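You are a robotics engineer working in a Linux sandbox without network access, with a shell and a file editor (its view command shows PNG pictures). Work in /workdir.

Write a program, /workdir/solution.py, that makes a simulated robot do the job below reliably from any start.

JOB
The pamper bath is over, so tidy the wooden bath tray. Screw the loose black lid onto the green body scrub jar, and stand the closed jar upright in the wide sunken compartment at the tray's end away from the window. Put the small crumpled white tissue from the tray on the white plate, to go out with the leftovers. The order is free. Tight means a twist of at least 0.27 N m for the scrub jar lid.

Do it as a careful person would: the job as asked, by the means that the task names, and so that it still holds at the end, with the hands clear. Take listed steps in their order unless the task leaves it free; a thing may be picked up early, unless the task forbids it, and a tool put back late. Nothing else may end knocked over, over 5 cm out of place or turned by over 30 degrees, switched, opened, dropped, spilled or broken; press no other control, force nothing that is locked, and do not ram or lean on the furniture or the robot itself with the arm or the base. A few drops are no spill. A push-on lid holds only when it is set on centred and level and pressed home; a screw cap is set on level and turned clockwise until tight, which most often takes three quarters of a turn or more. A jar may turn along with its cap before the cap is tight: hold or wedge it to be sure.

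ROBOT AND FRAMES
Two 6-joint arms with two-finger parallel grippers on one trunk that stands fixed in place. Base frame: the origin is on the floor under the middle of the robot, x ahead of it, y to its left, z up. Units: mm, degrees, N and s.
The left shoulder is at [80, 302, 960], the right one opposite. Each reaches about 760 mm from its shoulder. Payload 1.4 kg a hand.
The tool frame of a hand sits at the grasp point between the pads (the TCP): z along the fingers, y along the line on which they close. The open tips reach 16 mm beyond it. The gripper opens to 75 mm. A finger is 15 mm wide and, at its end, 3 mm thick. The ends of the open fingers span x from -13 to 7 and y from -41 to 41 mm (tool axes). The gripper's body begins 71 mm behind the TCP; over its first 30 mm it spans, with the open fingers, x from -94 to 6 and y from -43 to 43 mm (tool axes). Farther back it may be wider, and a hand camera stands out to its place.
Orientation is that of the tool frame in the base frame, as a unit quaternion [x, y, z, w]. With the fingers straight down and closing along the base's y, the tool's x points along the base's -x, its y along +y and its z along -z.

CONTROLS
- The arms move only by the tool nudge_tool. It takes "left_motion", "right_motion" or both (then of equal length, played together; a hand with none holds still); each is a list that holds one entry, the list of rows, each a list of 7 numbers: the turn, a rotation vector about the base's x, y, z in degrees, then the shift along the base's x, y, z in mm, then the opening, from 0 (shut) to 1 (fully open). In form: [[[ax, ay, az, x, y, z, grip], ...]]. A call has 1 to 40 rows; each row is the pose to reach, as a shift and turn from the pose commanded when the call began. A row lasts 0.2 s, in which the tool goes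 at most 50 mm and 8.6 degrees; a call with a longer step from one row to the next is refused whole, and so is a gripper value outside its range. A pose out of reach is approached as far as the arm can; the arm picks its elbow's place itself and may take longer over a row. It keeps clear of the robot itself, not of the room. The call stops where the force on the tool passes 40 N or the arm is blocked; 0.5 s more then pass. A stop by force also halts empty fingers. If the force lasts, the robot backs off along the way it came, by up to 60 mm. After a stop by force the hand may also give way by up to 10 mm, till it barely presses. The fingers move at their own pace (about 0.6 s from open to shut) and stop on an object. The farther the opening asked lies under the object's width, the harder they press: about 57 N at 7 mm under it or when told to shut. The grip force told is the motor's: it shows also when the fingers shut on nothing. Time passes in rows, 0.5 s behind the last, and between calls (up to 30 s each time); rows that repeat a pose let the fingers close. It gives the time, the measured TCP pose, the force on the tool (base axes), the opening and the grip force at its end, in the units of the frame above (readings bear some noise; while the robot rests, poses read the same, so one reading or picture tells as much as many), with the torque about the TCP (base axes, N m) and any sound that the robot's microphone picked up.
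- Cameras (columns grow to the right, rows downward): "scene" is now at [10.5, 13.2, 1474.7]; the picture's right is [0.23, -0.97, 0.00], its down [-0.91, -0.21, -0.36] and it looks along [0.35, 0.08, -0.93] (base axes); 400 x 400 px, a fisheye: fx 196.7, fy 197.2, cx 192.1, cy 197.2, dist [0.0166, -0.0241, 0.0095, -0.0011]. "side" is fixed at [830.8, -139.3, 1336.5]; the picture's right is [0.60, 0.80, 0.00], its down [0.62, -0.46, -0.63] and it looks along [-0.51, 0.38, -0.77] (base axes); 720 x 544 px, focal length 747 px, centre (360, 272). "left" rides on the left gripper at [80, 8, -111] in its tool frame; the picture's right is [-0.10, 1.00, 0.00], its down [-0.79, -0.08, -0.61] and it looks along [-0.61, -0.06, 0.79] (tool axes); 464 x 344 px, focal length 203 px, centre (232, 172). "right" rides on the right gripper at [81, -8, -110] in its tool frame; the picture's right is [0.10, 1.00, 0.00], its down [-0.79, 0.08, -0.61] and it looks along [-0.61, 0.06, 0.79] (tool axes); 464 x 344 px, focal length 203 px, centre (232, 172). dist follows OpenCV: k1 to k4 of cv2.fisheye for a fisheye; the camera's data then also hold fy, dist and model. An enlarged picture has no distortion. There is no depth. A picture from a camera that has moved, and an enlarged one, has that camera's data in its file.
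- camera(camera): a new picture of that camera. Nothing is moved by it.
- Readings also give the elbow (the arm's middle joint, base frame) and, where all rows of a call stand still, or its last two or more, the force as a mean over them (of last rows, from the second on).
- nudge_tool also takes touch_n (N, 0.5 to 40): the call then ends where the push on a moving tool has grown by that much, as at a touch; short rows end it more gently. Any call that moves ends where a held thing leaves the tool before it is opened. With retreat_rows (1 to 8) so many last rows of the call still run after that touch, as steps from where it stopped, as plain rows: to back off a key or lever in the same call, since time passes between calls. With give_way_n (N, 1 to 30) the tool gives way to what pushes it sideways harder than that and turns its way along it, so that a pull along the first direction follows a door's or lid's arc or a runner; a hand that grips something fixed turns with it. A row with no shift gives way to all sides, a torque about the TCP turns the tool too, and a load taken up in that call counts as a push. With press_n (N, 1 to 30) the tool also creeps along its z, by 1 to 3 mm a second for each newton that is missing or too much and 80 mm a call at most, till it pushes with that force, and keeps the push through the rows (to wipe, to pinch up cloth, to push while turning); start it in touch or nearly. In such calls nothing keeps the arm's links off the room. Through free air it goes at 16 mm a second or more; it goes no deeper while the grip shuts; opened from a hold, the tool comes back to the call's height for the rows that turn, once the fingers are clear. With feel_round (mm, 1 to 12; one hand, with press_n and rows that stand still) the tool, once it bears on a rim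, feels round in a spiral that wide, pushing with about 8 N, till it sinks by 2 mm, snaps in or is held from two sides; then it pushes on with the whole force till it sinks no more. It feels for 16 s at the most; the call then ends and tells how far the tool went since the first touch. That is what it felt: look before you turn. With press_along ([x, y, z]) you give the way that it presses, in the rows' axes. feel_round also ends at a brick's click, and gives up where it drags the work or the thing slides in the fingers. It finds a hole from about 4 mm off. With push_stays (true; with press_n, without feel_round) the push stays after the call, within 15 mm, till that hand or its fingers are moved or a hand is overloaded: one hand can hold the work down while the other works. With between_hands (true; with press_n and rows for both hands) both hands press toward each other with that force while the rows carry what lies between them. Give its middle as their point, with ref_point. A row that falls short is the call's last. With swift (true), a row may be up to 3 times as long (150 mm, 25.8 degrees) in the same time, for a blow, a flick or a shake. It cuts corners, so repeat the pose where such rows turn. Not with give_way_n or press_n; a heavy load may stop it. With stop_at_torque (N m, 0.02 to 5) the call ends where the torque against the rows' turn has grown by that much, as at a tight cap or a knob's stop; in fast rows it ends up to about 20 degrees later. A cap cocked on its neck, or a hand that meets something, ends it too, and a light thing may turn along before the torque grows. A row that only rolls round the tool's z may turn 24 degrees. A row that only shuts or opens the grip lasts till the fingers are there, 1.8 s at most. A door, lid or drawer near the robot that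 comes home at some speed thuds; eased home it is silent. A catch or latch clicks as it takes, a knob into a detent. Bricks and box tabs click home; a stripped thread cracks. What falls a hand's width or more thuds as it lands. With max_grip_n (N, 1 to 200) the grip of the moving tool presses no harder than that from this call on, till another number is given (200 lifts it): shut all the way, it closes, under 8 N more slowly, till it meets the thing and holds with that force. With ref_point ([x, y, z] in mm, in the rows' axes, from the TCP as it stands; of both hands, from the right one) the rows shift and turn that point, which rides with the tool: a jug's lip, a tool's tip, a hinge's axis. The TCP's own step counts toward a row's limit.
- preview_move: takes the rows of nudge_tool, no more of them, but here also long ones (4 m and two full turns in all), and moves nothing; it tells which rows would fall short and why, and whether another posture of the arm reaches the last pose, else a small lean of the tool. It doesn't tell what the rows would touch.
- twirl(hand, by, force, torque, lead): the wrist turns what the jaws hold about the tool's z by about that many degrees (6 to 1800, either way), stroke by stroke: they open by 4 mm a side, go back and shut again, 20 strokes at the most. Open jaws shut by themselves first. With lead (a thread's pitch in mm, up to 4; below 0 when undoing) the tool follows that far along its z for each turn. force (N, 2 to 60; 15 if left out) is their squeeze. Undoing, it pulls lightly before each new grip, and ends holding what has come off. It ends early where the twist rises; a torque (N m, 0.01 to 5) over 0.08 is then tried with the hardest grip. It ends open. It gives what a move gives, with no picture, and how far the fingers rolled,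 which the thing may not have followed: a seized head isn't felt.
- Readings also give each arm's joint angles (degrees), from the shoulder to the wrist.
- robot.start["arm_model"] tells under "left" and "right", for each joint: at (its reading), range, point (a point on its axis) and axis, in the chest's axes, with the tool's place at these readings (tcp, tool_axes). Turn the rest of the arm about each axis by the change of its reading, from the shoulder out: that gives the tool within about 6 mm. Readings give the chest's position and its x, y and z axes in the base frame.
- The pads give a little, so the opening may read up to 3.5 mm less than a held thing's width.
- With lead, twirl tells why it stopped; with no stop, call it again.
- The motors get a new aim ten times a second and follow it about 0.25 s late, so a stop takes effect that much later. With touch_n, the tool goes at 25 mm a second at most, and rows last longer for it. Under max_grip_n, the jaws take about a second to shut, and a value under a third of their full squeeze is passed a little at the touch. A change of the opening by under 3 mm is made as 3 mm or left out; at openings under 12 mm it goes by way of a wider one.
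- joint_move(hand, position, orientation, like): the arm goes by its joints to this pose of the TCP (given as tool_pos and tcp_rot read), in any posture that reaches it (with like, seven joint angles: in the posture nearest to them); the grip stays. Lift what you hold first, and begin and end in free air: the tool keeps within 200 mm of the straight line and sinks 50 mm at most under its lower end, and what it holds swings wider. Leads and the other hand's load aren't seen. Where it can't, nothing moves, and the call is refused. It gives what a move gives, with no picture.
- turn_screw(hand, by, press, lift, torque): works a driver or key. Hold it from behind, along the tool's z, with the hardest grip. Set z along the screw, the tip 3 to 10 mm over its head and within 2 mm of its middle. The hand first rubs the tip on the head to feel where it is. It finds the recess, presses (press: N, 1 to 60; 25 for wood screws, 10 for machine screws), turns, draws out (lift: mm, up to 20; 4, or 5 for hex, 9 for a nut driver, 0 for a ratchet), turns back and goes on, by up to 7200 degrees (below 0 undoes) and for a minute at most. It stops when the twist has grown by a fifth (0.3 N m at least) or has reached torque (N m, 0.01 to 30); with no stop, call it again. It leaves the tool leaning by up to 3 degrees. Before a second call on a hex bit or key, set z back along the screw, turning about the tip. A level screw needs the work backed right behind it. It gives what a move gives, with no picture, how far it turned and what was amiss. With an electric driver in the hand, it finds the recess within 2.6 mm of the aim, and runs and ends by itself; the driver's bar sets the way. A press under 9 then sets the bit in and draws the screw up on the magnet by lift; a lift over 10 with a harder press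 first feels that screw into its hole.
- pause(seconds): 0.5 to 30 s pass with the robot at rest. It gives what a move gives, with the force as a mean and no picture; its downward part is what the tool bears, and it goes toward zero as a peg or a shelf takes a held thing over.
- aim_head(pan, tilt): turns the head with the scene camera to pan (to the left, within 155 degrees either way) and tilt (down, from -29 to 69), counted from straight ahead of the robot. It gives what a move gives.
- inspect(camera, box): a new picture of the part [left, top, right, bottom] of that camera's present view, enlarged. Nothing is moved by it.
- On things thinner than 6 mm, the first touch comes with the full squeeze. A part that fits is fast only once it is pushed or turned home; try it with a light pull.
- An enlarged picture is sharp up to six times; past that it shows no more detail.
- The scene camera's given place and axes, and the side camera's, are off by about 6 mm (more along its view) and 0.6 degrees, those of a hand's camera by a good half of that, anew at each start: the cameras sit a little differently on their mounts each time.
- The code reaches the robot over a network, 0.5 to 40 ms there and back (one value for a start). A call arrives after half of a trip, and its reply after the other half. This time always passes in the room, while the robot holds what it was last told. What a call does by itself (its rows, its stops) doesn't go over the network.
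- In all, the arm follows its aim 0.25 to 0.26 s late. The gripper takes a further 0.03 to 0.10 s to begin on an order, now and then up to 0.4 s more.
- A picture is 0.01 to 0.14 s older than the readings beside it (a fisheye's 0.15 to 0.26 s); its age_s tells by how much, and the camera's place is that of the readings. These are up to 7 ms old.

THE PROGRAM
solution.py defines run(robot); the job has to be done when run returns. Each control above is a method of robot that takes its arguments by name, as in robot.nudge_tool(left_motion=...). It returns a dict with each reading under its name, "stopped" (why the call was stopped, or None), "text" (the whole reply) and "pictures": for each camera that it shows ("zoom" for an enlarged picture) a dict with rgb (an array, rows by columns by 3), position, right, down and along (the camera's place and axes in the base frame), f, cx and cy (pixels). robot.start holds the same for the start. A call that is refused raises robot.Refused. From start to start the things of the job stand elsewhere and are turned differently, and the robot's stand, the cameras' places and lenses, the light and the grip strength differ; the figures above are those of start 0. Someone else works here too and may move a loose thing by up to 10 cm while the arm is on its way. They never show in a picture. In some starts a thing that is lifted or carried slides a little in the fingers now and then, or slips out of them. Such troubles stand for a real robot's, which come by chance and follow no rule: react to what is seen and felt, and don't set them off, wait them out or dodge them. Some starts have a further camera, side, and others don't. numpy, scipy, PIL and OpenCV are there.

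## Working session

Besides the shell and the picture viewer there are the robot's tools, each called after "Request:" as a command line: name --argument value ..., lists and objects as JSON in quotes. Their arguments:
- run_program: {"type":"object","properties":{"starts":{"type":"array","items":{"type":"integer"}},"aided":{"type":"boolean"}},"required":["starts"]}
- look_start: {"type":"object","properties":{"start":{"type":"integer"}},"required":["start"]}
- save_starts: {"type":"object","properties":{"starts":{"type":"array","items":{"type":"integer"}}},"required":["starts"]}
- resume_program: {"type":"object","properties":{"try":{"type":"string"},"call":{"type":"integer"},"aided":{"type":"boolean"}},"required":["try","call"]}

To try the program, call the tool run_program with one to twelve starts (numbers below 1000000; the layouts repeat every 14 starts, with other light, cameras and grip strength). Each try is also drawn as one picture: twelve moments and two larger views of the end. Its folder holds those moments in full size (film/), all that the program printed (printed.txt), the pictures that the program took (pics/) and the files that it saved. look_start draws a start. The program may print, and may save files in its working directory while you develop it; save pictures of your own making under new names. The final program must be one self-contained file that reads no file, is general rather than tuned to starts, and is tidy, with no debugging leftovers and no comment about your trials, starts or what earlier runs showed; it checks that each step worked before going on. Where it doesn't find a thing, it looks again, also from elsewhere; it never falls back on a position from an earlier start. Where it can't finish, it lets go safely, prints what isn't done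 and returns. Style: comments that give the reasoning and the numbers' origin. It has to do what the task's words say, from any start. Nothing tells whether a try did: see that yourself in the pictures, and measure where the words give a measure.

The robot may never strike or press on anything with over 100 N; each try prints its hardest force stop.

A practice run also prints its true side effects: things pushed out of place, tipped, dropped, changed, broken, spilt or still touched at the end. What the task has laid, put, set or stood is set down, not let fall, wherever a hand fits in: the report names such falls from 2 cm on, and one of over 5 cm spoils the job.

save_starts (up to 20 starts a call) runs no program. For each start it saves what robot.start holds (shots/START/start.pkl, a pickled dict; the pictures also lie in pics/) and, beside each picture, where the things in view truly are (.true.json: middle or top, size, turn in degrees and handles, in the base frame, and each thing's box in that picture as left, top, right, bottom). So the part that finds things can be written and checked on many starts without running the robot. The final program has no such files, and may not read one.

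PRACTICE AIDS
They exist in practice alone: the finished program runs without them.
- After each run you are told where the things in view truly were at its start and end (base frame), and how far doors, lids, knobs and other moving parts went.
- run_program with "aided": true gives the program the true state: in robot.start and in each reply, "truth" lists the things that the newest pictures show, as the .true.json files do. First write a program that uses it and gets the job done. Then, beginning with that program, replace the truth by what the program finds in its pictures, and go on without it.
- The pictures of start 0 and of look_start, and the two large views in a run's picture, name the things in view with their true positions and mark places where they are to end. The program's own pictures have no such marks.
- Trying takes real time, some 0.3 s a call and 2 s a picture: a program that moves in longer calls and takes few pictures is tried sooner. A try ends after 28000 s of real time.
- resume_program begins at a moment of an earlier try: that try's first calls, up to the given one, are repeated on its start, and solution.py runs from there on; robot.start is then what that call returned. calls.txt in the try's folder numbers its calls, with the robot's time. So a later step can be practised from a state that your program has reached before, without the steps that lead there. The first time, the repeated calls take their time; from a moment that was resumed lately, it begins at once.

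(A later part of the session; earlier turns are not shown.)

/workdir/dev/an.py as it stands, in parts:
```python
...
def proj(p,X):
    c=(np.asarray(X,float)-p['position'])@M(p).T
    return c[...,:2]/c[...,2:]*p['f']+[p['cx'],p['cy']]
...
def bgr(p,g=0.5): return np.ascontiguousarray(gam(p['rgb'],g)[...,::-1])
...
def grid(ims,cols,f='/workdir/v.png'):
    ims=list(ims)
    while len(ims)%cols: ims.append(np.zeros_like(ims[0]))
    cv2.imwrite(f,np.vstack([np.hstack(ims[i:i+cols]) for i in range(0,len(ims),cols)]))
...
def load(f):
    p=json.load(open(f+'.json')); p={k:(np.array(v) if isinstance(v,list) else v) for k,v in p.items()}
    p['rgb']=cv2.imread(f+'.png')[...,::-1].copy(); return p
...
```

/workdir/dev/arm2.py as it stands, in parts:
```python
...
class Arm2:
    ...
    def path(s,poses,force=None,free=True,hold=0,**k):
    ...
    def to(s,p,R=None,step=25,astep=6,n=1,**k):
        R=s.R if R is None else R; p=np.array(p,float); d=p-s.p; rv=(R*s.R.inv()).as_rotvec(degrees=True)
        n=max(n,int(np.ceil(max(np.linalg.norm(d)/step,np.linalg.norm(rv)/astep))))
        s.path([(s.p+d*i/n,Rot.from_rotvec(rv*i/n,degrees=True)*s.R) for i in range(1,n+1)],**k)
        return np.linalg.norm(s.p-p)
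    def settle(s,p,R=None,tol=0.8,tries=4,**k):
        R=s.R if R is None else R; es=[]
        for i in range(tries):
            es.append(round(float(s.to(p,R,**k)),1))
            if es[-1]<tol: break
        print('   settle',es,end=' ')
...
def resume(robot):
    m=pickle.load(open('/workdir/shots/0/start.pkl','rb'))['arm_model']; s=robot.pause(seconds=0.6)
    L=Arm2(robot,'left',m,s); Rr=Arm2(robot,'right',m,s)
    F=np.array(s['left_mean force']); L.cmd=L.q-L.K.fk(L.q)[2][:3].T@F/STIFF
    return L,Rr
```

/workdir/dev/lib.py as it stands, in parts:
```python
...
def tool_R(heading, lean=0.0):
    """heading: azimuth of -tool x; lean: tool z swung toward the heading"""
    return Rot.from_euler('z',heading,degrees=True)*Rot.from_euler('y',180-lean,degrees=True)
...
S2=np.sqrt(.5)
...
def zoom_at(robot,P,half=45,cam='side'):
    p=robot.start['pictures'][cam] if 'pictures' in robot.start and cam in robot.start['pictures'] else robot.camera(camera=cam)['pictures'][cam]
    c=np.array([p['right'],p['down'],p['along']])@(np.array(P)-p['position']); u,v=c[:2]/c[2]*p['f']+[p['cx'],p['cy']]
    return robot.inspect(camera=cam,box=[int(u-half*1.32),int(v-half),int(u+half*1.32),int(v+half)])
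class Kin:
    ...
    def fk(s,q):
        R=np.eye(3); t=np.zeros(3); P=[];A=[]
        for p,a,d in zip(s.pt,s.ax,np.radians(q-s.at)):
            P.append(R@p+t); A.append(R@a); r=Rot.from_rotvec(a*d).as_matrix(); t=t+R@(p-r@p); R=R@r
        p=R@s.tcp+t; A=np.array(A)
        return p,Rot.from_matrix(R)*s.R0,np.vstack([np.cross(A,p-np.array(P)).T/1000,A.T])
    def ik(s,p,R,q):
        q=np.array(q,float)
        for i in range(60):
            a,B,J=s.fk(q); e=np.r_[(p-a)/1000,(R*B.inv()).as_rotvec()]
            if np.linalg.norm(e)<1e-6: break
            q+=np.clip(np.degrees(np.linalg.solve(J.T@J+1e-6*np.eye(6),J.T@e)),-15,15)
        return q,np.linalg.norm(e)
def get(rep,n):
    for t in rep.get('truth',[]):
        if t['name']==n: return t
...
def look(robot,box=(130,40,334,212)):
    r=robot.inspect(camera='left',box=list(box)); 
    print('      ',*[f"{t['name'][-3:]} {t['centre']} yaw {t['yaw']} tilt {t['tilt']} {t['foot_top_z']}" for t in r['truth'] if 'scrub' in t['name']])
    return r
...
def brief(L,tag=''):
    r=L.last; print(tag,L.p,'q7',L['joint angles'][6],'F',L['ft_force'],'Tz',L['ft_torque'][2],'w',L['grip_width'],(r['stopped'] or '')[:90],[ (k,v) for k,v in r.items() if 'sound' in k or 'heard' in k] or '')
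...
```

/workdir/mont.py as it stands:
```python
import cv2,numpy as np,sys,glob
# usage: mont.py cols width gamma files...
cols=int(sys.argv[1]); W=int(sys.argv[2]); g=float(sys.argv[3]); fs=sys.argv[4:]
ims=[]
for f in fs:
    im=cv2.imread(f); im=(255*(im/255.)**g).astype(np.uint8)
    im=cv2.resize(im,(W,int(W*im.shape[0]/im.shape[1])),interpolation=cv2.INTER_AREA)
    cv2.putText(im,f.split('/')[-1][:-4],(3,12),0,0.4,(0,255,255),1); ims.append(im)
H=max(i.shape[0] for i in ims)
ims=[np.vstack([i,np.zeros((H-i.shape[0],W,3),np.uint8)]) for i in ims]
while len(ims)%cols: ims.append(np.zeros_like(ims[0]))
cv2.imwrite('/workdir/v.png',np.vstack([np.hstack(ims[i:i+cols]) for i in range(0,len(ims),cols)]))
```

```bash
cd /workdir; cat > dev/e11.py <<'E'
def run(robot):
    L,Rr=resume(robot); r=look(robot); brief(L,'start')
    jar=np.array(get(r,'body scrub jar')['centre']); jar[2]=616
    fw=np.array([S2,S2,0]); K=Rr.K
    for lean in (60,65,70,75,80):
        q=Rr.q
        for p,R in ((jar-fw*170+[0,0,150],tool_R(45,30)),(jar-fw*120+[0,0,60],tool_R(45,55)),(jar-fw*70+[0,0,10],tool_R(45,lean)),(jar-fw*16,tool_R(45,lean))):
            q,e=K.ik(p,R,q); print(lean,q,round(e,4),end=' | ')
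        print()
    R=tool_R(45,70)
    def mv(p,R):
        d=p-Rr.p; rv=(R*Rr.R.inv()).as_rotvec(degrees=True)
        t=robot.preview_move(right_motion=[[[*map(float,rv),*map(float,d),1]]])['text']; print(t[:400])
    mv(jar-fw*150+[0,0,170],tool_R(45,25)); Rr.to(jar-fw*150+[0,0,170],tool_R(45,25)); print(Rr.p,Rr['joint angles'])
    robot.camera(camera='right')
    mv(jar-fw*100+[0,0,50],tool_R(45,60)); Rr.to(jar-fw*100+[0,0,50],tool_R(45,60)); print(Rr.p,Rr['joint angles'])
    robot.camera(camera='right')
    mv(jar-fw*75+[0,0,12],R); Rr.settle(jar-fw*75+[0,0,12],R,tol=2); print(Rr.p,Rr['joint angles'])
    robot.camera(camera='right'); zoom_at(robot,jar+[-40,-40,50],110); robot.inspect(camera='scene',box=[130,130,260,260]); robot.camera(camera='left')
    rows=[[0,0,0,*map(float,fw*8*i-[0,0,i]),1] for i in range(1,9)]
    print(robot.preview_move(right_motion=[rows])['text'])
E
./mk e11
```

```text
(no output)
```

Request:
resume_program --try "013_start0" --call 94 --aided true

```text
start 0: the program crashed; ended at 86 s after 11 calls; force stops 0; side effects: scrub jar/cap is still touched; picture: runs/016_start0/film.png
truly, at the start (base frame, mm): body scrub jar middle [399.0, 214.0, 629.0], turned -152.0 degrees; bath tray's end compartment top [368.0, 99.0, 570.0], turned -45.0 degrees; crumpled tissue middle [594.0, 436.0, 604.0], turned -15.0 degrees; snack plate middle [573.0, 273.0, 598.0], turned -45.0 degrees; scrub jar lid middle [481.0, 141.0, 595.0], turned -45.0 degrees; crumpled wrapper middle [560.0, 399.0, 599.0], turned -35.0 degrees; orange slice middle [651.0, 404.0, 733.0], turned -52.0 degrees; wine glass middle [662.0, 416.0, 697.0], turned -45.0 degrees; lime slice middle [662.0, 416.0, 721.0], turned -50.0 degrees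; cheese slice middle [606.0, 235.0, 606.0], turned -33.0 degrees; chocolate bar middle [621.0, 306.0, 604.0], turned -56.0 degrees; cheese slice middle [605.0, 236.0, 602.0], turned -38.0 degrees; bath tray middle [590.0, 321.0, 580.0], turned -45.0 degrees
truly, at the end (base frame, mm): body scrub jar middle [364.0, 110.0, 611.0], turned 9.0 degrees; bath tray's end compartment top [368.0, 99.0, 570.0], turned -45.0 degrees; crumpled tissue middle [594.0, 436.0, 604.0], turned -15.0 degrees; snack plate middle [573.0, 273.0, 598.0], turned -45.0 degrees; scrub jar lid middle [364.0, 110.0, 648.0], turned -69.0 degrees; cheese slice middle [606.0, 236.0, 606.0], turned -34.0 degrees; cheese slice middle [604.0, 236.0, 602.0], turned -39.0 degrees; chocolate bar middle [621.0, 306.0, 604.0], turned -56.0 degrees; bath tray middle [590.0, 321.0, 580.0], turned -45.0 degrees; crumpled wrapper middle [560.0, 399.0, 599.0], turned -35.0 degrees; orange slice middle [651.0, 404.0, 733.0], turned -52.0 degrees; wine glass middle [662.0, 416.0, 697.0], turned -45.0 degrees; lime slice middle [662.0, 416.0, 721.0], turned -50.0 degrees; make-up cloth middle [779.0, 233.0, 647.0], its own corners [[742.0, 191.0, 594.0], [825.0, 272.0, 603.0], [813.0, 270.0, 591.0], [727.0, 193.0, 597.0]], 12% lying open; wire book rest middle [781.0, 269.0, 667.0], turned to -0.0 degrees (shut 0.0, open 35.0)
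truly, parts that move: wire book rest turns from 0 (shut) to 35 (open) degrees: -0 at the start, -0 to -0 on the way, -0 at the end
3.9] 0.0 | 75 [ 57.4  87.2 108.3 -90.1 102.    3.3] 0.0 | 
80 [ 59.5  22.3 136.9  -8.4  97.2  12.6] 0.0 | 80 [ 60.3  57.4 140.6 -72.  102.5   8.9] 0.0 | 80 [  60.1   91.3  118.2 -109.1  104.8    2.7] 0.0 | 80 [ 57.7  91.5 105.8 -97.1 102.5   2.2] 0.0 | 
right hand would fall short: row 1 (row 1: the arm would meet the robot's body; short by 20.0 mm and 5.0 degrees; no clear posture reaches the last pose from here; it does with the tool turned by [-14.0, 1.0, -4.0] degrees about the base axes)
[261.8 -12.  793.1] [ 55.3  21.3   0.  126.2   9.7  94.2  13.1]
right hand would fall short: row 1 (row 1: the arm would meet the robot's body; short by 140.0 mm and 37.0 degrees; no clear posture reaches the last pose from here; it does with the tool turned by [-4.0, 11.0, 9.0] degrees about the base axes)
[261.8 -12.  793. ] [ 55.3  21.3   0.  126.2   9.7  94.2  13.1]
right hand would fall short: row 1 (row 1: the arm would meet the robot's body; short by 185.0 mm and 47.0 degrees; no clear posture reaches the last pose from here; it does with the tool turned by [-21.0, 21.0, 0.0] degrees about the base axes)
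Traceback (most recent call last):
  File "solution.py", line 149, in run
    mv(jar-fw*75+[0,0,12],R); Rr.settle(jar-fw*75+[0,0,12],R,tol=2); print(Rr.p,Rr['joint angles'])
                              ~~~~~~~~~^^^^^^^^^^^^^^^^^^^^^^^^^^^^
  File "solution.py", line 120, in settle
    es.append(round(float(s.to(p,R,**k)),1))
                          ~~~~^^^^^^^^^
  File "solution.py", line 115, in to
    s.path([(s.p+d*i/n,Rot.from_rotvec(rv*i/n,degrees=True)*s.R) for i in range(1,n+1)],**k)
    ~~~~~~^^^^^^^^^^^^^^^^^^^^^^^^^^^^^^^^^^^^^^^^^^^^^^^^^^^^^^^^^^^^^^^^^^^^^^^^^^^^^^^^^^
  File "solution.py", line 110, in path
    s.send(qs+[qs[-1]]*hold,free=free and force is None,**k)
    ~~~~~~^^^^^^^^^^^^^^^^^^^^^^^^^^^^^^^^^^^^^^^^^^^^^^^^^^
  File "solution.py", line 97, in send
    s.last=s.robot.nudge_tool(**{s.h+'_motion':[rows]},**k)
           ~~~~~~~~~~~~~~~~~~^^^^^^^^^^^^^^^^^^^^^^^^^^^^^^
Refused: row 2 steps farther than a row can; nothing moved
```

```bash
cd /workdir; head -12 runs/016_start0/printed.txt; ls runs/016_start0/pics; python3 mont.py 2 600 0.5 runs/016_start0/pics/*right.png runs/016_start0/film/$(ls runs/016_start0/film | tail -1); ls runs/016_start0/film
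```

```text
       jar [364.0, 110.0, 611.0] yaw 10.0 tilt 0 [570.0, 652.0] lid [364.0, 110.0, 648.0] yaw -68.0 tilt 0 [641.0, 655.0]
start [363.3 113.6 659.8] q7 -39.7 F [-4.6  2.9 22.8] Tz 0.25 w 73.4  
60 [ 59.5  22.3 136.9  -8.4  97.2  12.6] 0.0 | 60 [ 60.3  57.4 140.6 -72.  102.5   8.9] 0.0 | 60 [ 58.5  73.1 124.  -76.4 101.6   6.8] 0.0 | 60 [ 56.5  75.9 110.  -65.4 100.    5.8] 0.0 | 
65 [ 59.5  22.3 136.9  -8.4  97.2  12.6] 0.0 | 65 [ 60.3  57.4 140.6 -72.  102.5   8.9] 0.0 | 65 [ 58.9  77.3 123.9 -85.5 102.6   6. ] 0.0 | 65 [ 56.9  79.2 110.4 -74.1 100.7   5.1] 0.0 | 
70 [ 59.5  22.3 136.9  -8.4  97.2  12.6] 0.0 | 70 [ 60.3  57.4 140.6 -72.  102.5   8.9] 0.0 | 70 [ 59.3  81.8 122.9 -94.  103.4   5. ] 0.0 | 70 [ 57.2  83.  109.8 -82.4 101.4   4.2] 0.0 | 
75 [ 59.5  22.3 136.9  -8.4  97.2  12.6] 0.0 | 75 [ 60.3  57.4 140.6 -72.  102.5   8.9] 0.0 | 75 [  59.7   86.5  121.  -101.9  104.2    3.9] 0.0 | 75 [ 57.4  87.2 108.3 -90.1 102.    3.3] 0.0 | 
80 [ 59.5  22.3 136.9  -8.4  97.2  12.6] 0.0 | 80 [ 60.3  57.4 140.6 -72.  102.5   8.9] 0.0 | 80 [  60.1   91.3  118.2 -109.1  104.8    2.7] 0.0 | 80 [ 57.7  91.5 105.8 -97.1 102.5   2.2] 0.0 | 
right hand would fall short: row 1 (row 1: the arm would meet the robot's body; short by 20.0 mm and 5.0 degrees; no clear posture reaches the last pose from here; it does with the tool turned by [-14.0, 1.0, -4.0] degrees about the base axes)
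[261.8 -12.  793.1] [ 55.3  21.3   0.  126.2   9.7  94.2  13.1]
right hand would fall short: row 1 (row 1: the arm would meet the robot's body; short by 140.0 mm and 37.0 degrees; no clear posture reaches the last pose from here; it does with the tool turned by [-4.0, 11.0, 9.0] degrees about the base axes)
[261.8 -12.  793. ] [ 55.3  21.3   0.  126.2   9.7  94.2  13.1]
right hand would fall short: row 1 (row 1: the arm would meet the robot's body; short by 185.0 mm and 47.0 degrees; no clear posture reaches the last pose from here; it does with the tool turned by [-21.0, 21.0, 0.0] degrees about the base axes)
111_zoom.json
111_zoom.png
113_zoom.json
113_zoom.png
117_right.json
117_right.png
120_right.json
120_right.png
00_56s.png
01_56s.png
02_65s.png
03_65s.png
04_72s.png
05_72s.png
06_77s.png
07_77s.png
08_84s.png
09_84s.png
10_86s.png
11_86s.png
```

View /workdir/v.png

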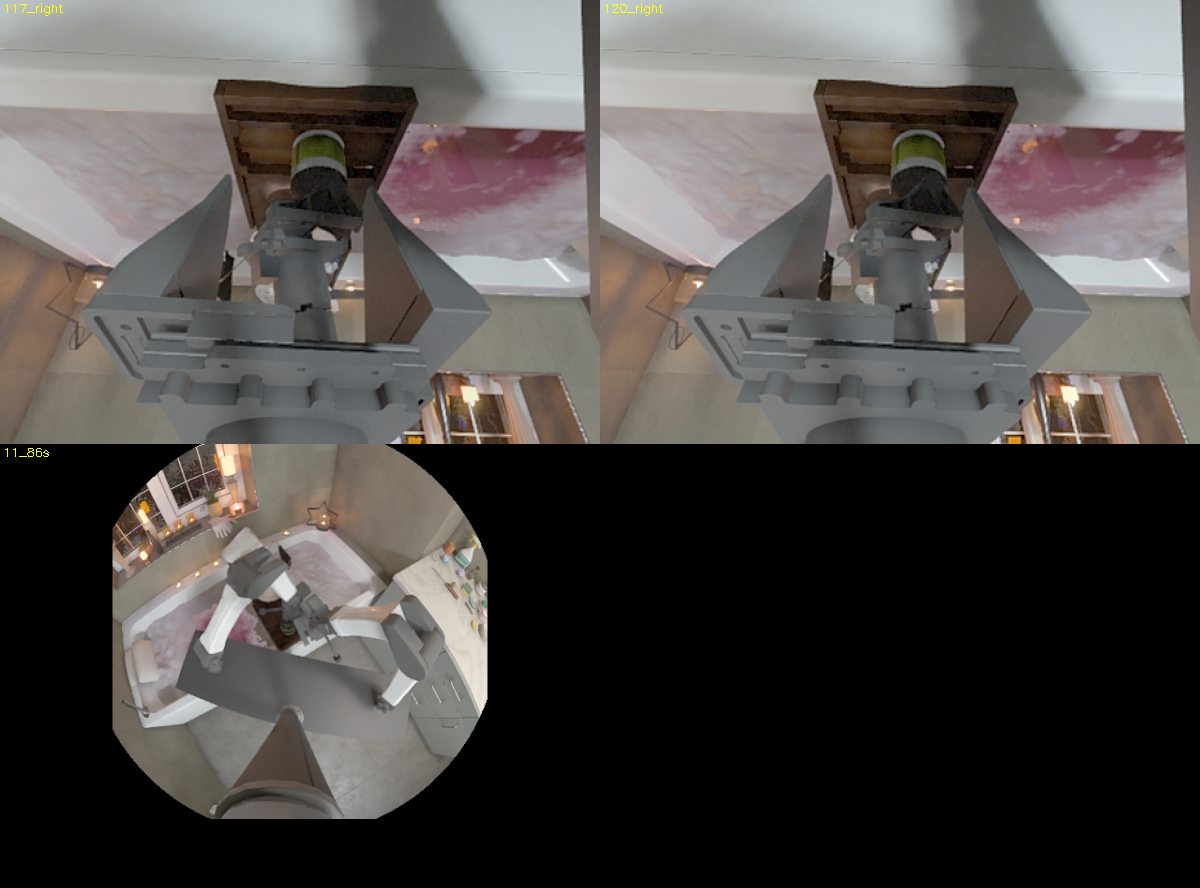

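```bash
cd /workdir; cat > dev/e12.py <<'E'
def run(robot):
    L,Rr=resume(robot); r=look(robot); brief(L,'start')
    jar=np.array(get(r,'body scrub jar')['centre']); K=Rr.K
    Rr.to([380,-160,800],tool_R(60,30)); print(Rr.p,Rr['joint angles'])
    def mv(*poses):
        rows=[[*map(float,(R*Rr.R.inv()).as_rotvec(degrees=True)),*map(float,p-Rr.p),1] for p,R in poses]
        return robot.preview_move(right_motion=[rows])['text']
    for z in (616,):
      for h in (45,60,75,90,105):
        for lean in (55,65,72,80):
            fw=np.array([np.cos(np.radians(h)),np.sin(np.radians(h)),0]); R=tool_R(h,lean); c=np.array([*jar[:2],z])
            q,e=K.ik(c-fw*20,R,[50,80,100,-70,100,0])
            t=mv((c-fw*70+[0,0,40],R),(c-fw*60+[0,0,5],R),(c-fw*40,R),(c-fw*30,R),(c-fw*20,R),(c-fw*10,R))
            print(z,h,lean,q,round(e,3),t[:330].replace('right hand would fall short','').replace('the arm would meet',''))
E
./mk e12
```

```text
(no output)
```

Request:
resume_program --try "013_start0" --call 94 --aided true

```text
start 0: the program ran to its end; ended at 85 s after 23 calls; force stops 0; side effects: scrub jar/cap is still touched; picture: runs/017_start0/film.png
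truly, at the start (base frame, mm): body scrub jar middle [399.0, 214.0, 629.0], turned -152.0 degrees; bath tray's end compartment top [368.0, 99.0, 570.0], turned -45.0 degrees; crumpled tissue middle [594.0, 436.0, 604.0], turned -15.0 degrees; snack plate middle [573.0, 273.0, 598.0], turned -45.0 degrees; scrub jar lid middle [481.0, 141.0, 595.0], turned -45.0 degrees; crumpled wrapper middle [560.0, 399.0, 599.0], turned -35.0 degrees; orange slice middle [651.0, 404.0, 733.0], turned -52.0 degrees; wine glass middle [662.0, 416.0, 697.0], turned -45.0 degrees; lime slice middle [662.0, 416.0, 721.0], turned -50.0 degrees; cheese slice middle [606.0, 235.0, 606.0], turned -33.0 degrees; chocolate bar middle [621.0, 306.0, 604.0], turned -56.0 degrees; cheese slice middle [605.0, 236.0, 602.0], turned -38.0 degrees; bath tray middle [590.0, 321.0, 580.0], turned -45.0 degrees
truly, at the end (base frame, mm): body scrub jar middle [364.0, 110.0, 611.0], turned 9.0 degrees; bath tray's end compartment top [368.0, 99.0, 570.0], turned -45.0 degrees; crumpled tissue middle [594.0, 436.0, 604.0], turned -15.0 degrees; snack plate middle [573.0, 273.0, 598.0], turned -45.0 degrees; scrub jar lid middle [364.0, 110.0, 648.0], turned -68.0 degrees; cheese slice middle [606.0, 236.0, 606.0], turned -34.0 degrees; cheese slice middle [604.0, 236.0, 602.0], turned -39.0 degrees; chocolate bar middle [621.0, 306.0, 604.0], turned -56.0 degrees; bath tray middle [590.0, 321.0, 580.0], turned -45.0 degrees; crumpled wrapper middle [560.0, 399.0, 599.0], turned -35.0 degrees; orange slice middle [651.0, 404.0, 733.0], turned -52.0 degrees; wine glass middle [662.0, 416.0, 697.0], turned -45.0 degrees; lime slice middle [662.0, 416.0, 721.0], turned -50.0 degrees; make-up cloth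 middle [779.0, 233.0, 647.0], its own corners [[742.0, 191.0, 594.0], [825.0, 272.0, 603.0], [813.0, 270.0, 591.0], [727.0, 193.0, 597.0]], 12% lying open; wire book rest middle [781.0, 269.0, 667.0], turned to -0.0 degrees (shut 0.0, open 35.0)
truly, parts that move: wire book rest turns from 0 (shut) to 35 (open) degrees: -0 at the start, -0 to -0 on the way, -0 at the end
, 2, 3, 4, 5, 6 (row 1:  the robot's body; short by 90.0 mm and 14.0 degrees; another posture of the arm reaches the last pose)
616 45 80 [ 57.8  91.6 106.6 -98.  102.6   2.3] 0.0 : row 1, 2, 3, 4, 5, 6 (row 1:  the robot's body; short by 108.0 mm and 21.0 degrees; no clear posture reaches the last pose from here; it does with the tool turned by [-9.0, 6.0, -10.0] degrees about the base axes)
616 60 55 [ 51.2  72.9 109.9 -57.5  82.8  -5.1] 0.0 every row is in reach
616 60 65 [ 50.7  79.2 111.5 -75.4  81.6  -4. ] 0.0 every row is in reach
616 60 72 [ 50.4  84.7 110.4 -86.8  80.8  -3. ] 0.0 : row 1, 2, 3, 4 (row 1: joint 4 at its end (1 is at the shoulder); short by 32.0 mm and 6.0 degrees; another posture of the arm reaches the last pose)
616 60 80 [ 50.   91.6 106.8 -98.3  80.2  -1.8] 0.0 : row 1, 2, 3, 4, 5, 6 (row 1: joint 4 at its end (1 is at the shoulder); short by 73.0 mm and 14.0 degrees; no clear posture reaches the last pose from here; it does with the tool turned by [-10.0, 4.0, -10.0] degrees about the base axes)
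616 75 55 [ 46.4  72.8 106.9 -51.1  66.9 -17.4] 0.0 every row is in reach
616 75 65 [ 44.8  78.7 108.4 -68.8  62.9 -13.8] 0.0 every row is in reach
616 75 72 [ 43.9  84.1 107.3 -80.6  60.5 -10.6] 0.0 every row is in reach
616 75 80 [ 42.9  91.  103.6 -92.9  58.4  -6.2] 0.0 : row 1, 2, 3, 4, 5, 6 (row 1: joint 4 at its end (1 is at the shoulder); short by 42.0 mm and 9.0 degrees; no clear posture reaches the last pose from here; it does with the tool turned by [-11.0, 1.0, -10.0] degrees about the base axes)
616 90 55 [ 42.6  73.1 100.1 -37.2  52.9 -32. ] 0.0 : row 6 (row 6:  the other arm; short by 9.0 mm and 0.0 degrees; no clear posture reaches the last pose from here; it does with the tool turned by [11.0, 6.0, 9.0] degrees about the base axes)
616 90 65 [ 40.3  78.2 101.8 -54.2  46.3 -26.5] 0.0 every row is in reach
616 90 72 [ 38.9  83.1 100.9 -66.6  42.3 -20.9] 0.0 every row is in reach
616 90 80 [ 37.6  90.2  97.1 -81.2  38.7 -12.7] 0.0 every row is in reach
616 105 55 [ 40.   75.1  88.3 -14.5  42.1 -50.9] 0.0 : row 4, 5, 6 (row 4:  the other arm; short by 11.0 mm and 0.0 degrees; no clear posture reaches the last pose from here; it does with the tool turned by [2.0, -8.0, -12.0] degrees about the base axes)
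616 105 65 [ 37.5  78.7  90.  -28.1  33.1 -45.6] 0.0 every row is in reach
616 105 72 [ 35.9  82.6  89.9 -40.2  27.3 -38.9] 0.0 every row is in reach
616 105 80 [ 34.5  89.2  87.4 -58.7  21.8 -26.2] 0.0 every row is in reach
```

```bash
cd /workdir; cut -c1-300 runs/017_start0/printed.txt
```

```text
       jar [364.0, 110.0, 611.0] yaw 10.0 tilt 0 [570.0, 652.0] lid [364.0, 110.0, 648.0] yaw -68.0 tilt 0 [641.0, 655.0]
start [363.2 113.8 659.7] q7 -39.7 F [-4.5  2.7 23.8] Tz 0.17 w 73.4  
[ 380.3 -160.4  799.9] [ 18.5  18.7   0.  129.3   8.7  70.5 -37.4]
616 45 55 [ 56.3  72.9 109.7 -57.1  99.3   6.6] 0.0 : row 1, 2 (row 1:  the robot's body; short by 30.0 mm and 3.0 degrees; another posture of the arm reaches the last pose)
616 45 65 [ 57.   79.2 111.3 -75.  100.9   5.1] 0.0 : row 1, 2, 3, 4 (row 1:  the robot's body; short by 69.0 mm and 9.0 degrees; another posture of the arm reaches the last pose)
616 45 72 [ 57.4  84.6 110.2 -86.4 101.8   3.9] 0.0 : row 1, 2, 3, 4, 5, 6 (row 1:  the robot's body; short by 90.0 mm and 14.0 degrees; another posture of the arm reaches the last pose)
616 45 80 [ 57.8  91.6 106.6 -98.  102.6   2.3] 0.0 : row 1, 2, 3, 4, 5, 6 (row 1:  the robot's body; short by 108.0 mm and 21.0 degrees; no clear posture reaches the last pose from here; it does with the tool turned by [-9.0, 6.0, -10.0] degrees about the base axes)
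616 60 55 [ 51.2  72.9 109.9 -57.5  82.8  -5.1] 0.0 every row is in reach
616 60 65 [ 50.7  79.2 111.5 -75.4  81.6  -4. ] 0.0 every row is in reach
616 60 72 [ 50.4  84.7 110.4 -86.8  80.8  -3. ] 0.0 : row 1, 2, 3, 4 (row 1: joint 4 at its end (1 is at the shoulder); short by 32.0 mm and 6.0 degrees; another posture of the arm reaches the last pose)
616 60 80 [ 50.   91.6 106.8 -98.3  80.2  -1.8] 0.0 : row 1, 2, 3, 4, 5, 6 (row 1: joint 4 at its end (1 is at the shoulder); short by 73.0 mm and 14.0 degrees; no clear posture reaches the last pose from here; it does with the tool turned by [-10.0, 4.0, -10.0] degrees about the base axes)
616 75 55 [ 46.4  72.8 106.9 -51.1  66.9 -17.4] 0.0 every row is in reach
616 75 65 [ 44.8  78.7 108.4 -68.8  62.9 -13.8] 0.0 every row is in reach
616 75 72 [ 43.9  84.1 107.3 -80.6  60.5 -10.6] 0.0 every row is in reach
616 75 80 [ 42.9  91.  103.6 -92.9  58.4  -6.2] 0.0 : row 1, 2, 3, 4, 5, 6 (row 1: joint 4 at its end (1 is at the shoulder); short by 42.0 mm and 9.0 degrees; no clear posture reaches the last pose from here; it does with the tool turned by [-11.0, 1.0, -10.0] degrees about the base axes)
616 90 55 [ 42.6  73.1 100.1 -37.2  52.9 -32. ] 0.0 : row 6 (row 6:  the other arm; short by 9.0 mm and 0.0 degrees; no clear posture reaches the last pose from here; it does with the tool turned by [11.0, 6.0, 9.0] degrees about the base axes)
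616 90 65 [ 40.3  78.2 101.8 -54.2  46.3 -26.5] 0.0 every row is in reach
616 90 72 [ 38.9  83.1 100.9 -66.6  42.3 -20.9] 0.0 every row is in reach
616 90 80 [ 37.6  90.2  97.1 -81.2  38.7 -12.7] 0.0 every row is in reach
616 105 55 [ 40.   75.1  88.3 -14.5  42.1 -50.9] 0.0 : row 4, 5, 6 (row 4:  the other arm; short by 11.0 mm and 0.0 degrees; no clear posture reaches the last pose from here; it does with the tool turned by [2.0, -8.0, -12.0] degrees about the base axes)
616 105 65 [ 37.5  78.7  90.  -28.1  33.1 -45.6] 0.0 every row is in reach
616 105 72 [ 35.9  82.6  89.9 -40.2  27.3 -38.9] 0.0 every row is in reach
616 105 80 [ 34.5  89.2  87.4 -58.7  21.8 -26.2] 0.0 every row is in reach
```

```bash
cd /workdir
cat > dev/e13.py <<'E'
def run(robot):
    L,Rr=resume(robot); r=look(robot); brief(L,'start')
    jar=np.array(get(r,'body scrub jar')['centre']); K=Rr.K; jar[2]=619
    Rr.to([380,-160,800],tool_R(60,30)); print(Rr.p,Rr['joint angles'])
    h=68; fw=np.array([np.cos(np.radians(h)),np.sin(np.radians(h)),0]); R=tool_R(h,62)
    Rr.to(jar-fw*130+[0,0,110],tool_R(h,30)); robot.camera(camera='right')
    Rr.settle(jar-fw*110+[0,0,45],R,tol=2);  robot.camera(camera='right')
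    Rr.settle(jar-fw*75+[0,0,15],R,tol=2); print(Rr.p,Rr['joint angles'])
    robot.camera(camera='right'); robot.inspect(camera='right',box=[130,40,334,212]); zoom_at(robot,jar+[-20,-40,50],110); robot.camera(camera='left')
E
./mk e13
```

```text
(no output)
```

Request:
resume_program --try "013_start0" --call 94 --aided true

```text
start 0: the program ran to its end; ended at 92 s after 17 calls; force stops 0; side effects: scrub jar/cap is still touched; picture: runs/018_start0/film.png
truly, at the start (base frame, mm): body scrub jar middle [399.0, 214.0, 629.0], turned -152.0 degrees; bath tray's end compartment top [368.0, 99.0, 570.0], turned -45.0 degrees; crumpled tissue middle [594.0, 436.0, 604.0], turned -15.0 degrees; snack plate middle [573.0, 273.0, 598.0], turned -45.0 degrees; scrub jar lid middle [481.0, 141.0, 595.0], turned -45.0 degrees; crumpled wrapper middle [560.0, 399.0, 599.0], turned -35.0 degrees; orange slice middle [651.0, 404.0, 733.0], turned -52.0 degrees; wine glass middle [662.0, 416.0, 697.0], turned -45.0 degrees; lime slice middle [662.0, 416.0, 721.0], turned -50.0 degrees; cheese slice middle [606.0, 235.0, 606.0], turned -33.0 degrees; chocolate bar middle [621.0, 306.0, 604.0], turned -56.0 degrees; cheese slice middle [605.0, 236.0, 602.0], turned -38.0 degrees; bath tray middle [590.0, 321.0, 580.0], turned -45.0 degrees
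truly, at the end (base frame, mm): body scrub jar middle [367.0, 113.0, 611.0], turned 10.0 degrees; bath tray's end compartment top [368.0, 99.0, 570.0], turned -45.0 degrees; crumpled tissue middle [594.0, 436.0, 604.0], turned -15.0 degrees; snack plate middle [573.0, 273.0, 598.0], turned -45.0 degrees; scrub jar lid middle [367.0, 113.0, 648.0], turned -68.0 degrees; cheese slice middle [606.0, 236.0, 606.0], turned -34.0 degrees; cheese slice middle [604.0, 236.0, 602.0], turned -39.0 degrees; chocolate bar middle [621.0, 306.0, 604.0], turned -56.0 degrees; bath tray middle [590.0, 321.0, 580.0], turned -45.0 degrees; crumpled wrapper middle [560.0, 399.0, 599.0], turned -35.0 degrees; orange slice middle [651.0, 404.0, 735.0], turned -52.0 degrees; wine glass middle [662.0, 416.0, 697.0], turned -45.0 degrees; lime slice middle [662.0, 416.0, 721.0], turned -50.0 degrees; make-up cloth middle [779.0, 233.0, 647.0], its own corners [[743.0, 190.0, 594.0], [825.0, 271.0, 602.0], [813.0, 270.0, 591.0], [727.0, 193.0, 597.0]], 12% lying open; wire book rest middle [781.0, 269.0, 667.0], turned to -0.0 degrees (shut 0.0, open 35.0)
truly, parts that move: wire book rest turns from 0 (shut) to 35 (open) degrees: -0 at the start, -0 to -0 on the way, -0 at the end
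       jar [364.0, 110.0, 611.0] yaw 10.0 tilt 0 [570.0, 652.0] lid [364.0, 110.0, 648.0] yaw -68.0 tilt 0 [641.0, 655.0]
start [363.2 113.8 659.7] q7 -39.7 F [-4.5  2.6 23.7] Tz 0.17 w 73.4  
[ 378.1 -160.4  798.6] [ 18.8  18.7   0.  129.6   8.7  70.8 -37.4]
   settle [3.3, 1.3]    settle [8.1, 8.6, 9.1, 9.7] [341.5  43.5 641.3] [ 43.9  72.2   0.  124.9 -79.   68.6 -11.6]
```

```bash
cd /workdir; ls runs/018_start0/pics/*.png; tail -3 runs/018_start0/calls.txt; python3 mont.py 3 620 0.5 $(ls runs/018_start0/pics/*.png | tail -6)
```

```text
runs/018_start0/pics/112_zoom.png
runs/018_start0/pics/114_zoom.png
runs/018_start0/pics/118_right.png
runs/018_start0/pics/121_right.png
runs/018_start0/pics/127_right.png
runs/018_start0/pics/128_zoom.png
runs/018_start0/pics/129_side.png
runs/018_start0/pics/130_zoom.png
runs/018_start0/pics/131_left.png
109 92.5 s camera
110 92.5 s inspect
111 92.5 s camera
```

View /workdir/v.png

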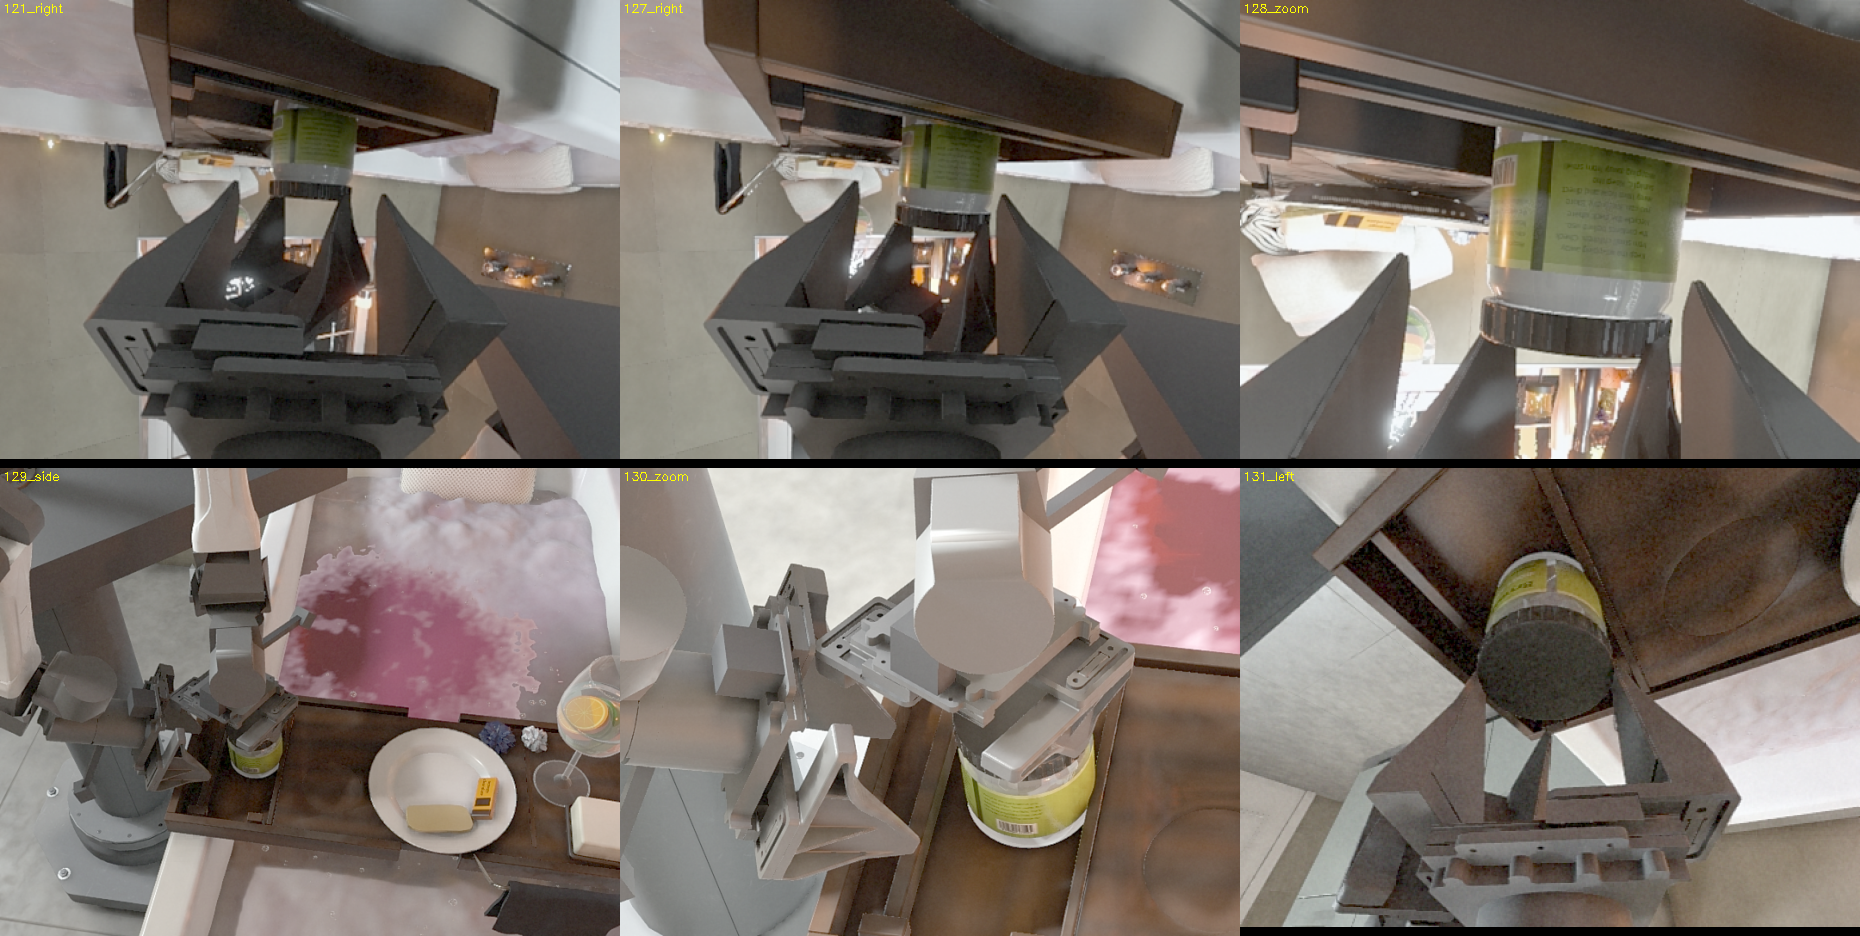

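```bash
cd /workdir; cat > dev/e14.py <<'E'
def both(robot,tag):
    s=robot.pause(seconds=0.6); print(tag,*[(h,s[h+'_tool_pos'],s[h+'_mean force'],s[h+'_ft_torque']) for h in('left','right')]); return s
def run(robot):
    s=both(robot,'now'); print(s['text'])
    for i in range(4):
        robot.nudge_tool(right_motion=[[[0,0,0,0,0,8,1]]]); both(robot,'up')
E
./mk e14
```

```text
(no output)
```

Request:
resume_program --try "018_start0" --call 111 --aided true

```text
start 0: the program ran to its end; ended at 101 s after 9 calls; force stops 0; side effects: scrub jar/cap is still touched; picture: runs/019_start0/film.png
truly, at the start (base frame, mm): body scrub jar middle [399.0, 214.0, 629.0], turned -152.0 degrees; bath tray's end compartment top [368.0, 99.0, 570.0], turned -45.0 degrees; crumpled tissue middle [594.0, 436.0, 604.0], turned -15.0 degrees; snack plate middle [573.0, 273.0, 598.0], turned -45.0 degrees; scrub jar lid middle [481.0, 141.0, 595.0], turned -45.0 degrees; crumpled wrapper middle [560.0, 399.0, 599.0], turned -35.0 degrees; orange slice middle [651.0, 404.0, 733.0], turned -52.0 degrees; wine glass middle [662.0, 416.0, 697.0], turned -45.0 degrees; lime slice middle [662.0, 416.0, 721.0], turned -50.0 degrees; cheese slice middle [606.0, 235.0, 606.0], turned -33.0 degrees; chocolate bar middle [621.0, 306.0, 604.0], turned -56.0 degrees; cheese slice middle [605.0, 236.0, 602.0], turned -38.0 degrees; bath tray middle [590.0, 321.0, 580.0], turned -45.0 degrees
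truly, at the end (base frame, mm): body scrub jar middle [367.0, 113.0, 611.0], turned 9.0 degrees; bath tray's end compartment top [368.0, 99.0, 570.0], turned -45.0 degrees; crumpled tissue middle [594.0, 436.0, 604.0], turned -15.0 degrees; snack plate middle [573.0, 273.0, 598.0], turned -45.0 degrees; scrub jar lid middle [367.0, 113.0, 648.0], turned -69.0 degrees; cheese slice middle [606.0, 236.0, 606.0], turned -34.0 degrees; cheese slice middle [604.0, 237.0, 601.0], turned -39.0 degrees; chocolate bar middle [621.0, 306.0, 604.0], turned -56.0 degrees; bath tray middle [590.0, 321.0, 580.0], turned -45.0 degrees; crumpled wrapper middle [560.0, 399.0, 599.0], turned -35.0 degrees; orange slice middle [651.0, 404.0, 735.0], turned -52.0 degrees; wine glass middle [662.0, 416.0, 697.0], turned -45.0 degrees; lime slice middle [662.0, 416.0, 721.0], turned -51.0 degrees; make-up cloth middle [779.0, 233.0, 647.0], its own corners [[743.0, 191.0, 594.0], [825.0, 272.0, 603.0], [813.0, 270.0, 591.0], [727.0, 193.0, 597.0]], 12% lying open; wire book rest middle [781.0, 269.0, 667.0], turned to -0.0 degrees (shut 0.0, open 35.0)
truly, parts that move: wire book rest turns from 0 (shut) to 35 (open) degrees: -0 at the start, -0 to -0 on the way, -0 at the end
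now ('left', [366.1, 116.4, 659.5], [-1.62, 5.42, 22.93], [-0.62, 0.44, 0.1]) ('right', [341.4, 43.5, 641.5], [-6.38, -19.66, 14.55], [1.98, -0.51, 0.22])
time_s: 93.6
left_tool_pos: [366.1, 116.4, 659.5]
left_tcp_rot: [0.582, 0.808, -0.085, 0.046]
left_ft_force: [-0.4, 5.5, 24.6]
left_mean force: [-1.62, 5.42, 22.93]
left_ft_torque: [-0.62, 0.44, 0.1]
left_grip_width: 73.4
left_grip_force: 56.3
left_joint angles: [30.7, 53.9, 0.0, 106.7, 14.9, 79.8, -40.4]
left_elbow: [261.1, 181.0, 1114.9]
right_tool_pos: [341.4, 43.5, 641.5]
right_tcp_rot: [-0.477, 0.701, 0.294, 0.441]
right_ft_force: [-6.3, -18.3, 14.9]
right_mean force: [-6.38, -19.66, 14.55]
right_ft_torque: [1.98, -0.51, 0.22]
right_grip_width: 75.0
right_grip_force: 0.0
right_joint angles: [43.9, 72.2, 0.0, 124.9, -79.0, 68.6, -11.6]
right_elbow: [255.9, -112.0, 1041.0]
chest position: [-0.6, -0.3, 960.1]
chest axes: [[1.0, 0.0, 0.0006], [0.0, 1.0, 0.0004], [-0.0006, -0.0004, 1.0]]
head pan, tilt: [13.2, 68.8]
up ('left', [366.0, 116.4, 659.5], [-1.56, 5.13, 23.64], [-0.51, 0.11, 0.12]) ('right', [340.8, 41.7, 641.7], [-3.59, -15.55, 7.85], [1.67, -0.45, 0.2])
up ('left', [366.0, 116.4, 659.5], [-1.96, 5.4, 23.81], [-0.51, 0.03, 0.08]) ('right', [339.2, 38.0, 641.5], [-2.52, -13.48, 5.98], [1.51, -0.37, 0.18])
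up ('left', [365.9, 116.3, 659.6], [-1.95, 5.23, 23.56], [-0.46, 0.0, 0.06]) ('right', [337.1, 34.3, 641.2], [-0.66, -10.32, 2.4], [1.2, -0.3, 0.15])
up ('left', [365.9, 116.2, 659.6], [-2.22, 4.87, 23.79], [-0.46, -0.12, 0.01]) ('right', [335.0, 31.0, 641.6], [1.65, -6.11, -0.92], [0.77, -0.12, 0.14])
```

```bash
cd /workdir; cat > /tmp/a.py <<'E'
exec(open('/workdir/dev/lib.py').read())
np.set_printoptions(precision=2)
m=pickle.load(open('/workdir/shots/0/start.pkl','rb'))['arm_model']; K=Kin(m['right'])
p,R,J=K.fk(np.array([43.9,72.2,124.9,-79.0,68.6,-11.6])); print(p)
for W in ([-6.38,-19.66,14.55,1.98,-.51,.22],[-3.59,-15.55,7.85,1.67,-.45,.2],[1.65,-6.11,-.92,.77,-.12,.14]): print(J.T@W)
for k,v in m['right'].items(): print(k,v)
E
python3 /tmp/a.py
```

```text
[341.52  43.63 641.74]
[-3.12 -2.06  3.06 -1.74 -0.36  0.08]
[-2.94 -0.53  2.52 -0.96 -0.03 -0.01]
[-2.15  0.74  0.75 -0.    0.41 -0.07]
at [43.04, 40.75, 0.0, 79.8, 59.21, 89.37, 42.83]
range [[-148.0, 173.0], [-88.0, 118.0], [0.0, 0.0], [2.0, 175.0], [-88.0, 88.0], [2.0, 178.0], [-118.0, 118.0]]
point [[60.0, -300.0, -40.9], [74.6, -286.3, 0.0], [74.6, -286.3, 0.0], [200.5, -168.7, 200.0], [377.0, -3.9, 127.2], [406.2, 23.2, 53.3], [377.1, -3.3, 17.9]]
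axis [[0.0, 0.0, 1.0], [-0.6825, 0.7309, 0.0], [0.0, 0.0, 0.0], [-0.6825, 0.7309, 0.0], [-0.6825, 0.7309, 0.0], [-0.7309, -0.6825, -0.0042], [-0.0045, 0.0109, -0.9999]]
slides [False, False, False, False, False, False, False]
tcp [332.5, -2.1, -112.9]
tool_axes [[-1.0, -0.0037, 0.0045], [-0.0036, 0.9999, 0.0109], [-0.0045, 0.0109, -0.9999]]
```

```bash
cd /workdir; cat > dev/e15.py <<'E'
def run(robot):
    s=robot.start; m=s['arm_model']; Rr=Arm2(robot,'right',m,s); cam=s['pictures']['side']; log=[]
    P=np.array([560,-150,800.])
    for h,l in ((0,0),(80,0),(-60,0),(-30,40)):
        Rr.settle(P,tool_R(h,l),tol=2,tries=2)
        for c in ('side','left'):
            log.append((Rr.last,robot.camera(camera=c)['pictures'][c]))
    pickle.dump(log,open('log.pkl','wb'))
def run(robot):
    s=robot.start; m=s['arm_model']; Rr=Arm2(robot,'right',m,s); L=Arm2(robot,'left',m,s); log=[]
    L.to([380,300,950],tool_R(-80,35)); 
    for h,l in ((10,0),(100,0),(-80,0),(55,0)):
        Rr.to([400,-50,800],tool_R(10,0)); Rr.settle([400,-50,800],tool_R(h,l),tol=2,tries=2)
        log.append((Rr.last,robot.inspect(camera='left',box=[130,40,334,212])['pictures']['zoom'],robot.camera(camera='left')['pictures']['left'],zoom_at(robot,Rr.p+[0,0,90],190)['pictures']['zoom']))
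    pickle.dump(log,open('log.pkl','wb'))
E
./mk e15
```

```text
(no output)
```

Request:
run_program --starts '[0]' --aided true

```text
start 0: the program crashed; ended at 6 s after 6 calls; force stops 0; side effects: none; picture: runs/020_start0/film.png
truly, at the start (base frame, mm): body scrub jar middle [399.0, 214.0, 629.0], turned -152.0 degrees; bath tray's end compartment top [368.0, 99.0, 570.0], turned -45.0 degrees; crumpled tissue middle [594.0, 436.0, 604.0], turned -15.0 degrees; snack plate middle [573.0, 273.0, 598.0], turned -45.0 degrees; scrub jar lid middle [481.0, 141.0, 595.0], turned -45.0 degrees; crumpled wrapper middle [560.0, 399.0, 599.0], turned -35.0 degrees; orange slice middle [651.0, 404.0, 733.0], turned -52.0 degrees; wine glass middle [662.0, 416.0, 697.0], turned -45.0 degrees; lime slice middle [662.0, 416.0, 721.0], turned -50.0 degrees; cheese slice middle [606.0, 235.0, 606.0], turned -33.0 degrees; chocolate bar middle [621.0, 306.0, 604.0], turned -56.0 degrees; cheese slice middle [605.0, 236.0, 602.0], turned -38.0 degrees; bath tray middle [590.0, 321.0, 580.0], turned -45.0 degrees
truly, at the end (base frame, mm): body scrub jar middle [399.0, 214.0, 629.0], turned -152.0 degrees; bath tray's end compartment top [368.0, 99.0, 570.0], turned -45.0 degrees; crumpled tissue middle [594.0, 436.0, 604.0], turned -15.0 degrees; snack plate middle [573.0, 273.0, 598.0], turned -45.0 degrees; scrub jar lid middle [481.0, 141.0, 595.0], turned -45.0 degrees; orange slice middle [651.0, 404.0, 733.0], turned -52.0 degrees; wine glass middle [662.0, 416.0, 697.0], turned -45.0 degrees; lime slice middle [662.0, 416.0, 721.0], turned -50.0 degrees; cheese slice middle [606.0, 235.0, 606.0], turned -33.0 degrees; crumpled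 wrapper middle [560.0, 399.0, 599.0], turned -35.0 degrees; cheese slice middle [605.0, 236.0, 602.0], turned -38.0 degrees; chocolate bar middle [621.0, 306.0, 604.0], turned -56.0 degrees; bath tray middle [590.0, 321.0, 580.0], turned -45.0 degrees
   settle [0.5] Traceback (most recent call last):
  File "<frozen runpy>", line 203, in _run_module_as_main
  File "<frozen runpy>", line 88, in _run_code
  File "solution.py", line 145, in run
    log.append((Rr.last,robot.inspect(camera='left',box=[130,40,334,212])['pictures']['zoom'],robot.camera(camera='left')['pictures']['left'],zoom_at(robot,Rr.p+[0,0,90],190)['pictures']['zoom']))
                                                                                                                                              ~~~~~~~^^^^^^^^^^^^^^^^^^^^^^^^^
  File "solution.py", line 40, in zoom_at
    return robot.inspect(camera=cam,box=[int(u-half*1.32),int(v-half),int(u+half*1.32),int(v+half)])
           ~~~~~~~~~~~~~^^^^^^^^^^^^^^^^^^^^^^^^^^^^^^^^^^^^^^^^^^^^^^^^^^^^^^^^^^^^^^^^^^^^^^^^^^^^
           ~~~~~~~~~~~~^^
Refused: -122 is not a number from 0 to 720
```

```bash
cd /workdir; cat > /tmp/a.py <<'E'
import sys; sys.path.insert(0,'/workdir/dev')
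from an import *
log=pickle.load(open('/workdir/runs/020_start0/log.pkl','rb')); ims=[]
def box(x0,x1,y,z0,z1):
    E=[]
    t=np.linspace(0,1,40)[:,None]
    C=np.array([[x,yy,z] for x in(x0,x1) for yy in(-y,y) for z in(z0,z1)],float)
    for i in range(8):
        for j in range(i):
            if (C[i]!=C[j]).sum()==1: E.append(C[i]+t*(C[j]-C[i]))
    return np.vstack(E)
for rep,z,f,s in log:
    R=Rot.from_quat(rep['right_tcp_rot']); p=np.array(rep['right_tool_pos'])
    for pic in (s,):
        im=cv2.resize(bgr(pic),(720,544))
        for B,col in ((box(-94,6,43,-71,-101),(0,255,0)),(box(-94,6,90,-101,-115),(0,0,255)),(np.array([[81,-8,-110],[5,37.5,16],[5,-37.5,16]]),(255,255,0))):
            for u,v in proj(pic,p+R.apply(B)): cv2.circle(im,(int(u),int(v)),1 if len(B)>5 else 3,col,-1)
        ims.append(im)
grid(ims,2)
E
python3 /tmp/a.py
```

```text
Traceback (most recent call last):
  File "/tmp/a.py", line 3, in <module>
    log=pickle.load(open('/workdir/runs/020_start0/log.pkl','rb')); ims=[]
                    ~~~~^^^^^^^^^^^^^^^^^^^^^^^^^^^^^^^^^^^^^^^^^
FileNotFoundError: [Errno 2] No such file or directory: '/workdir/runs/020_start0/log.pkl'
```

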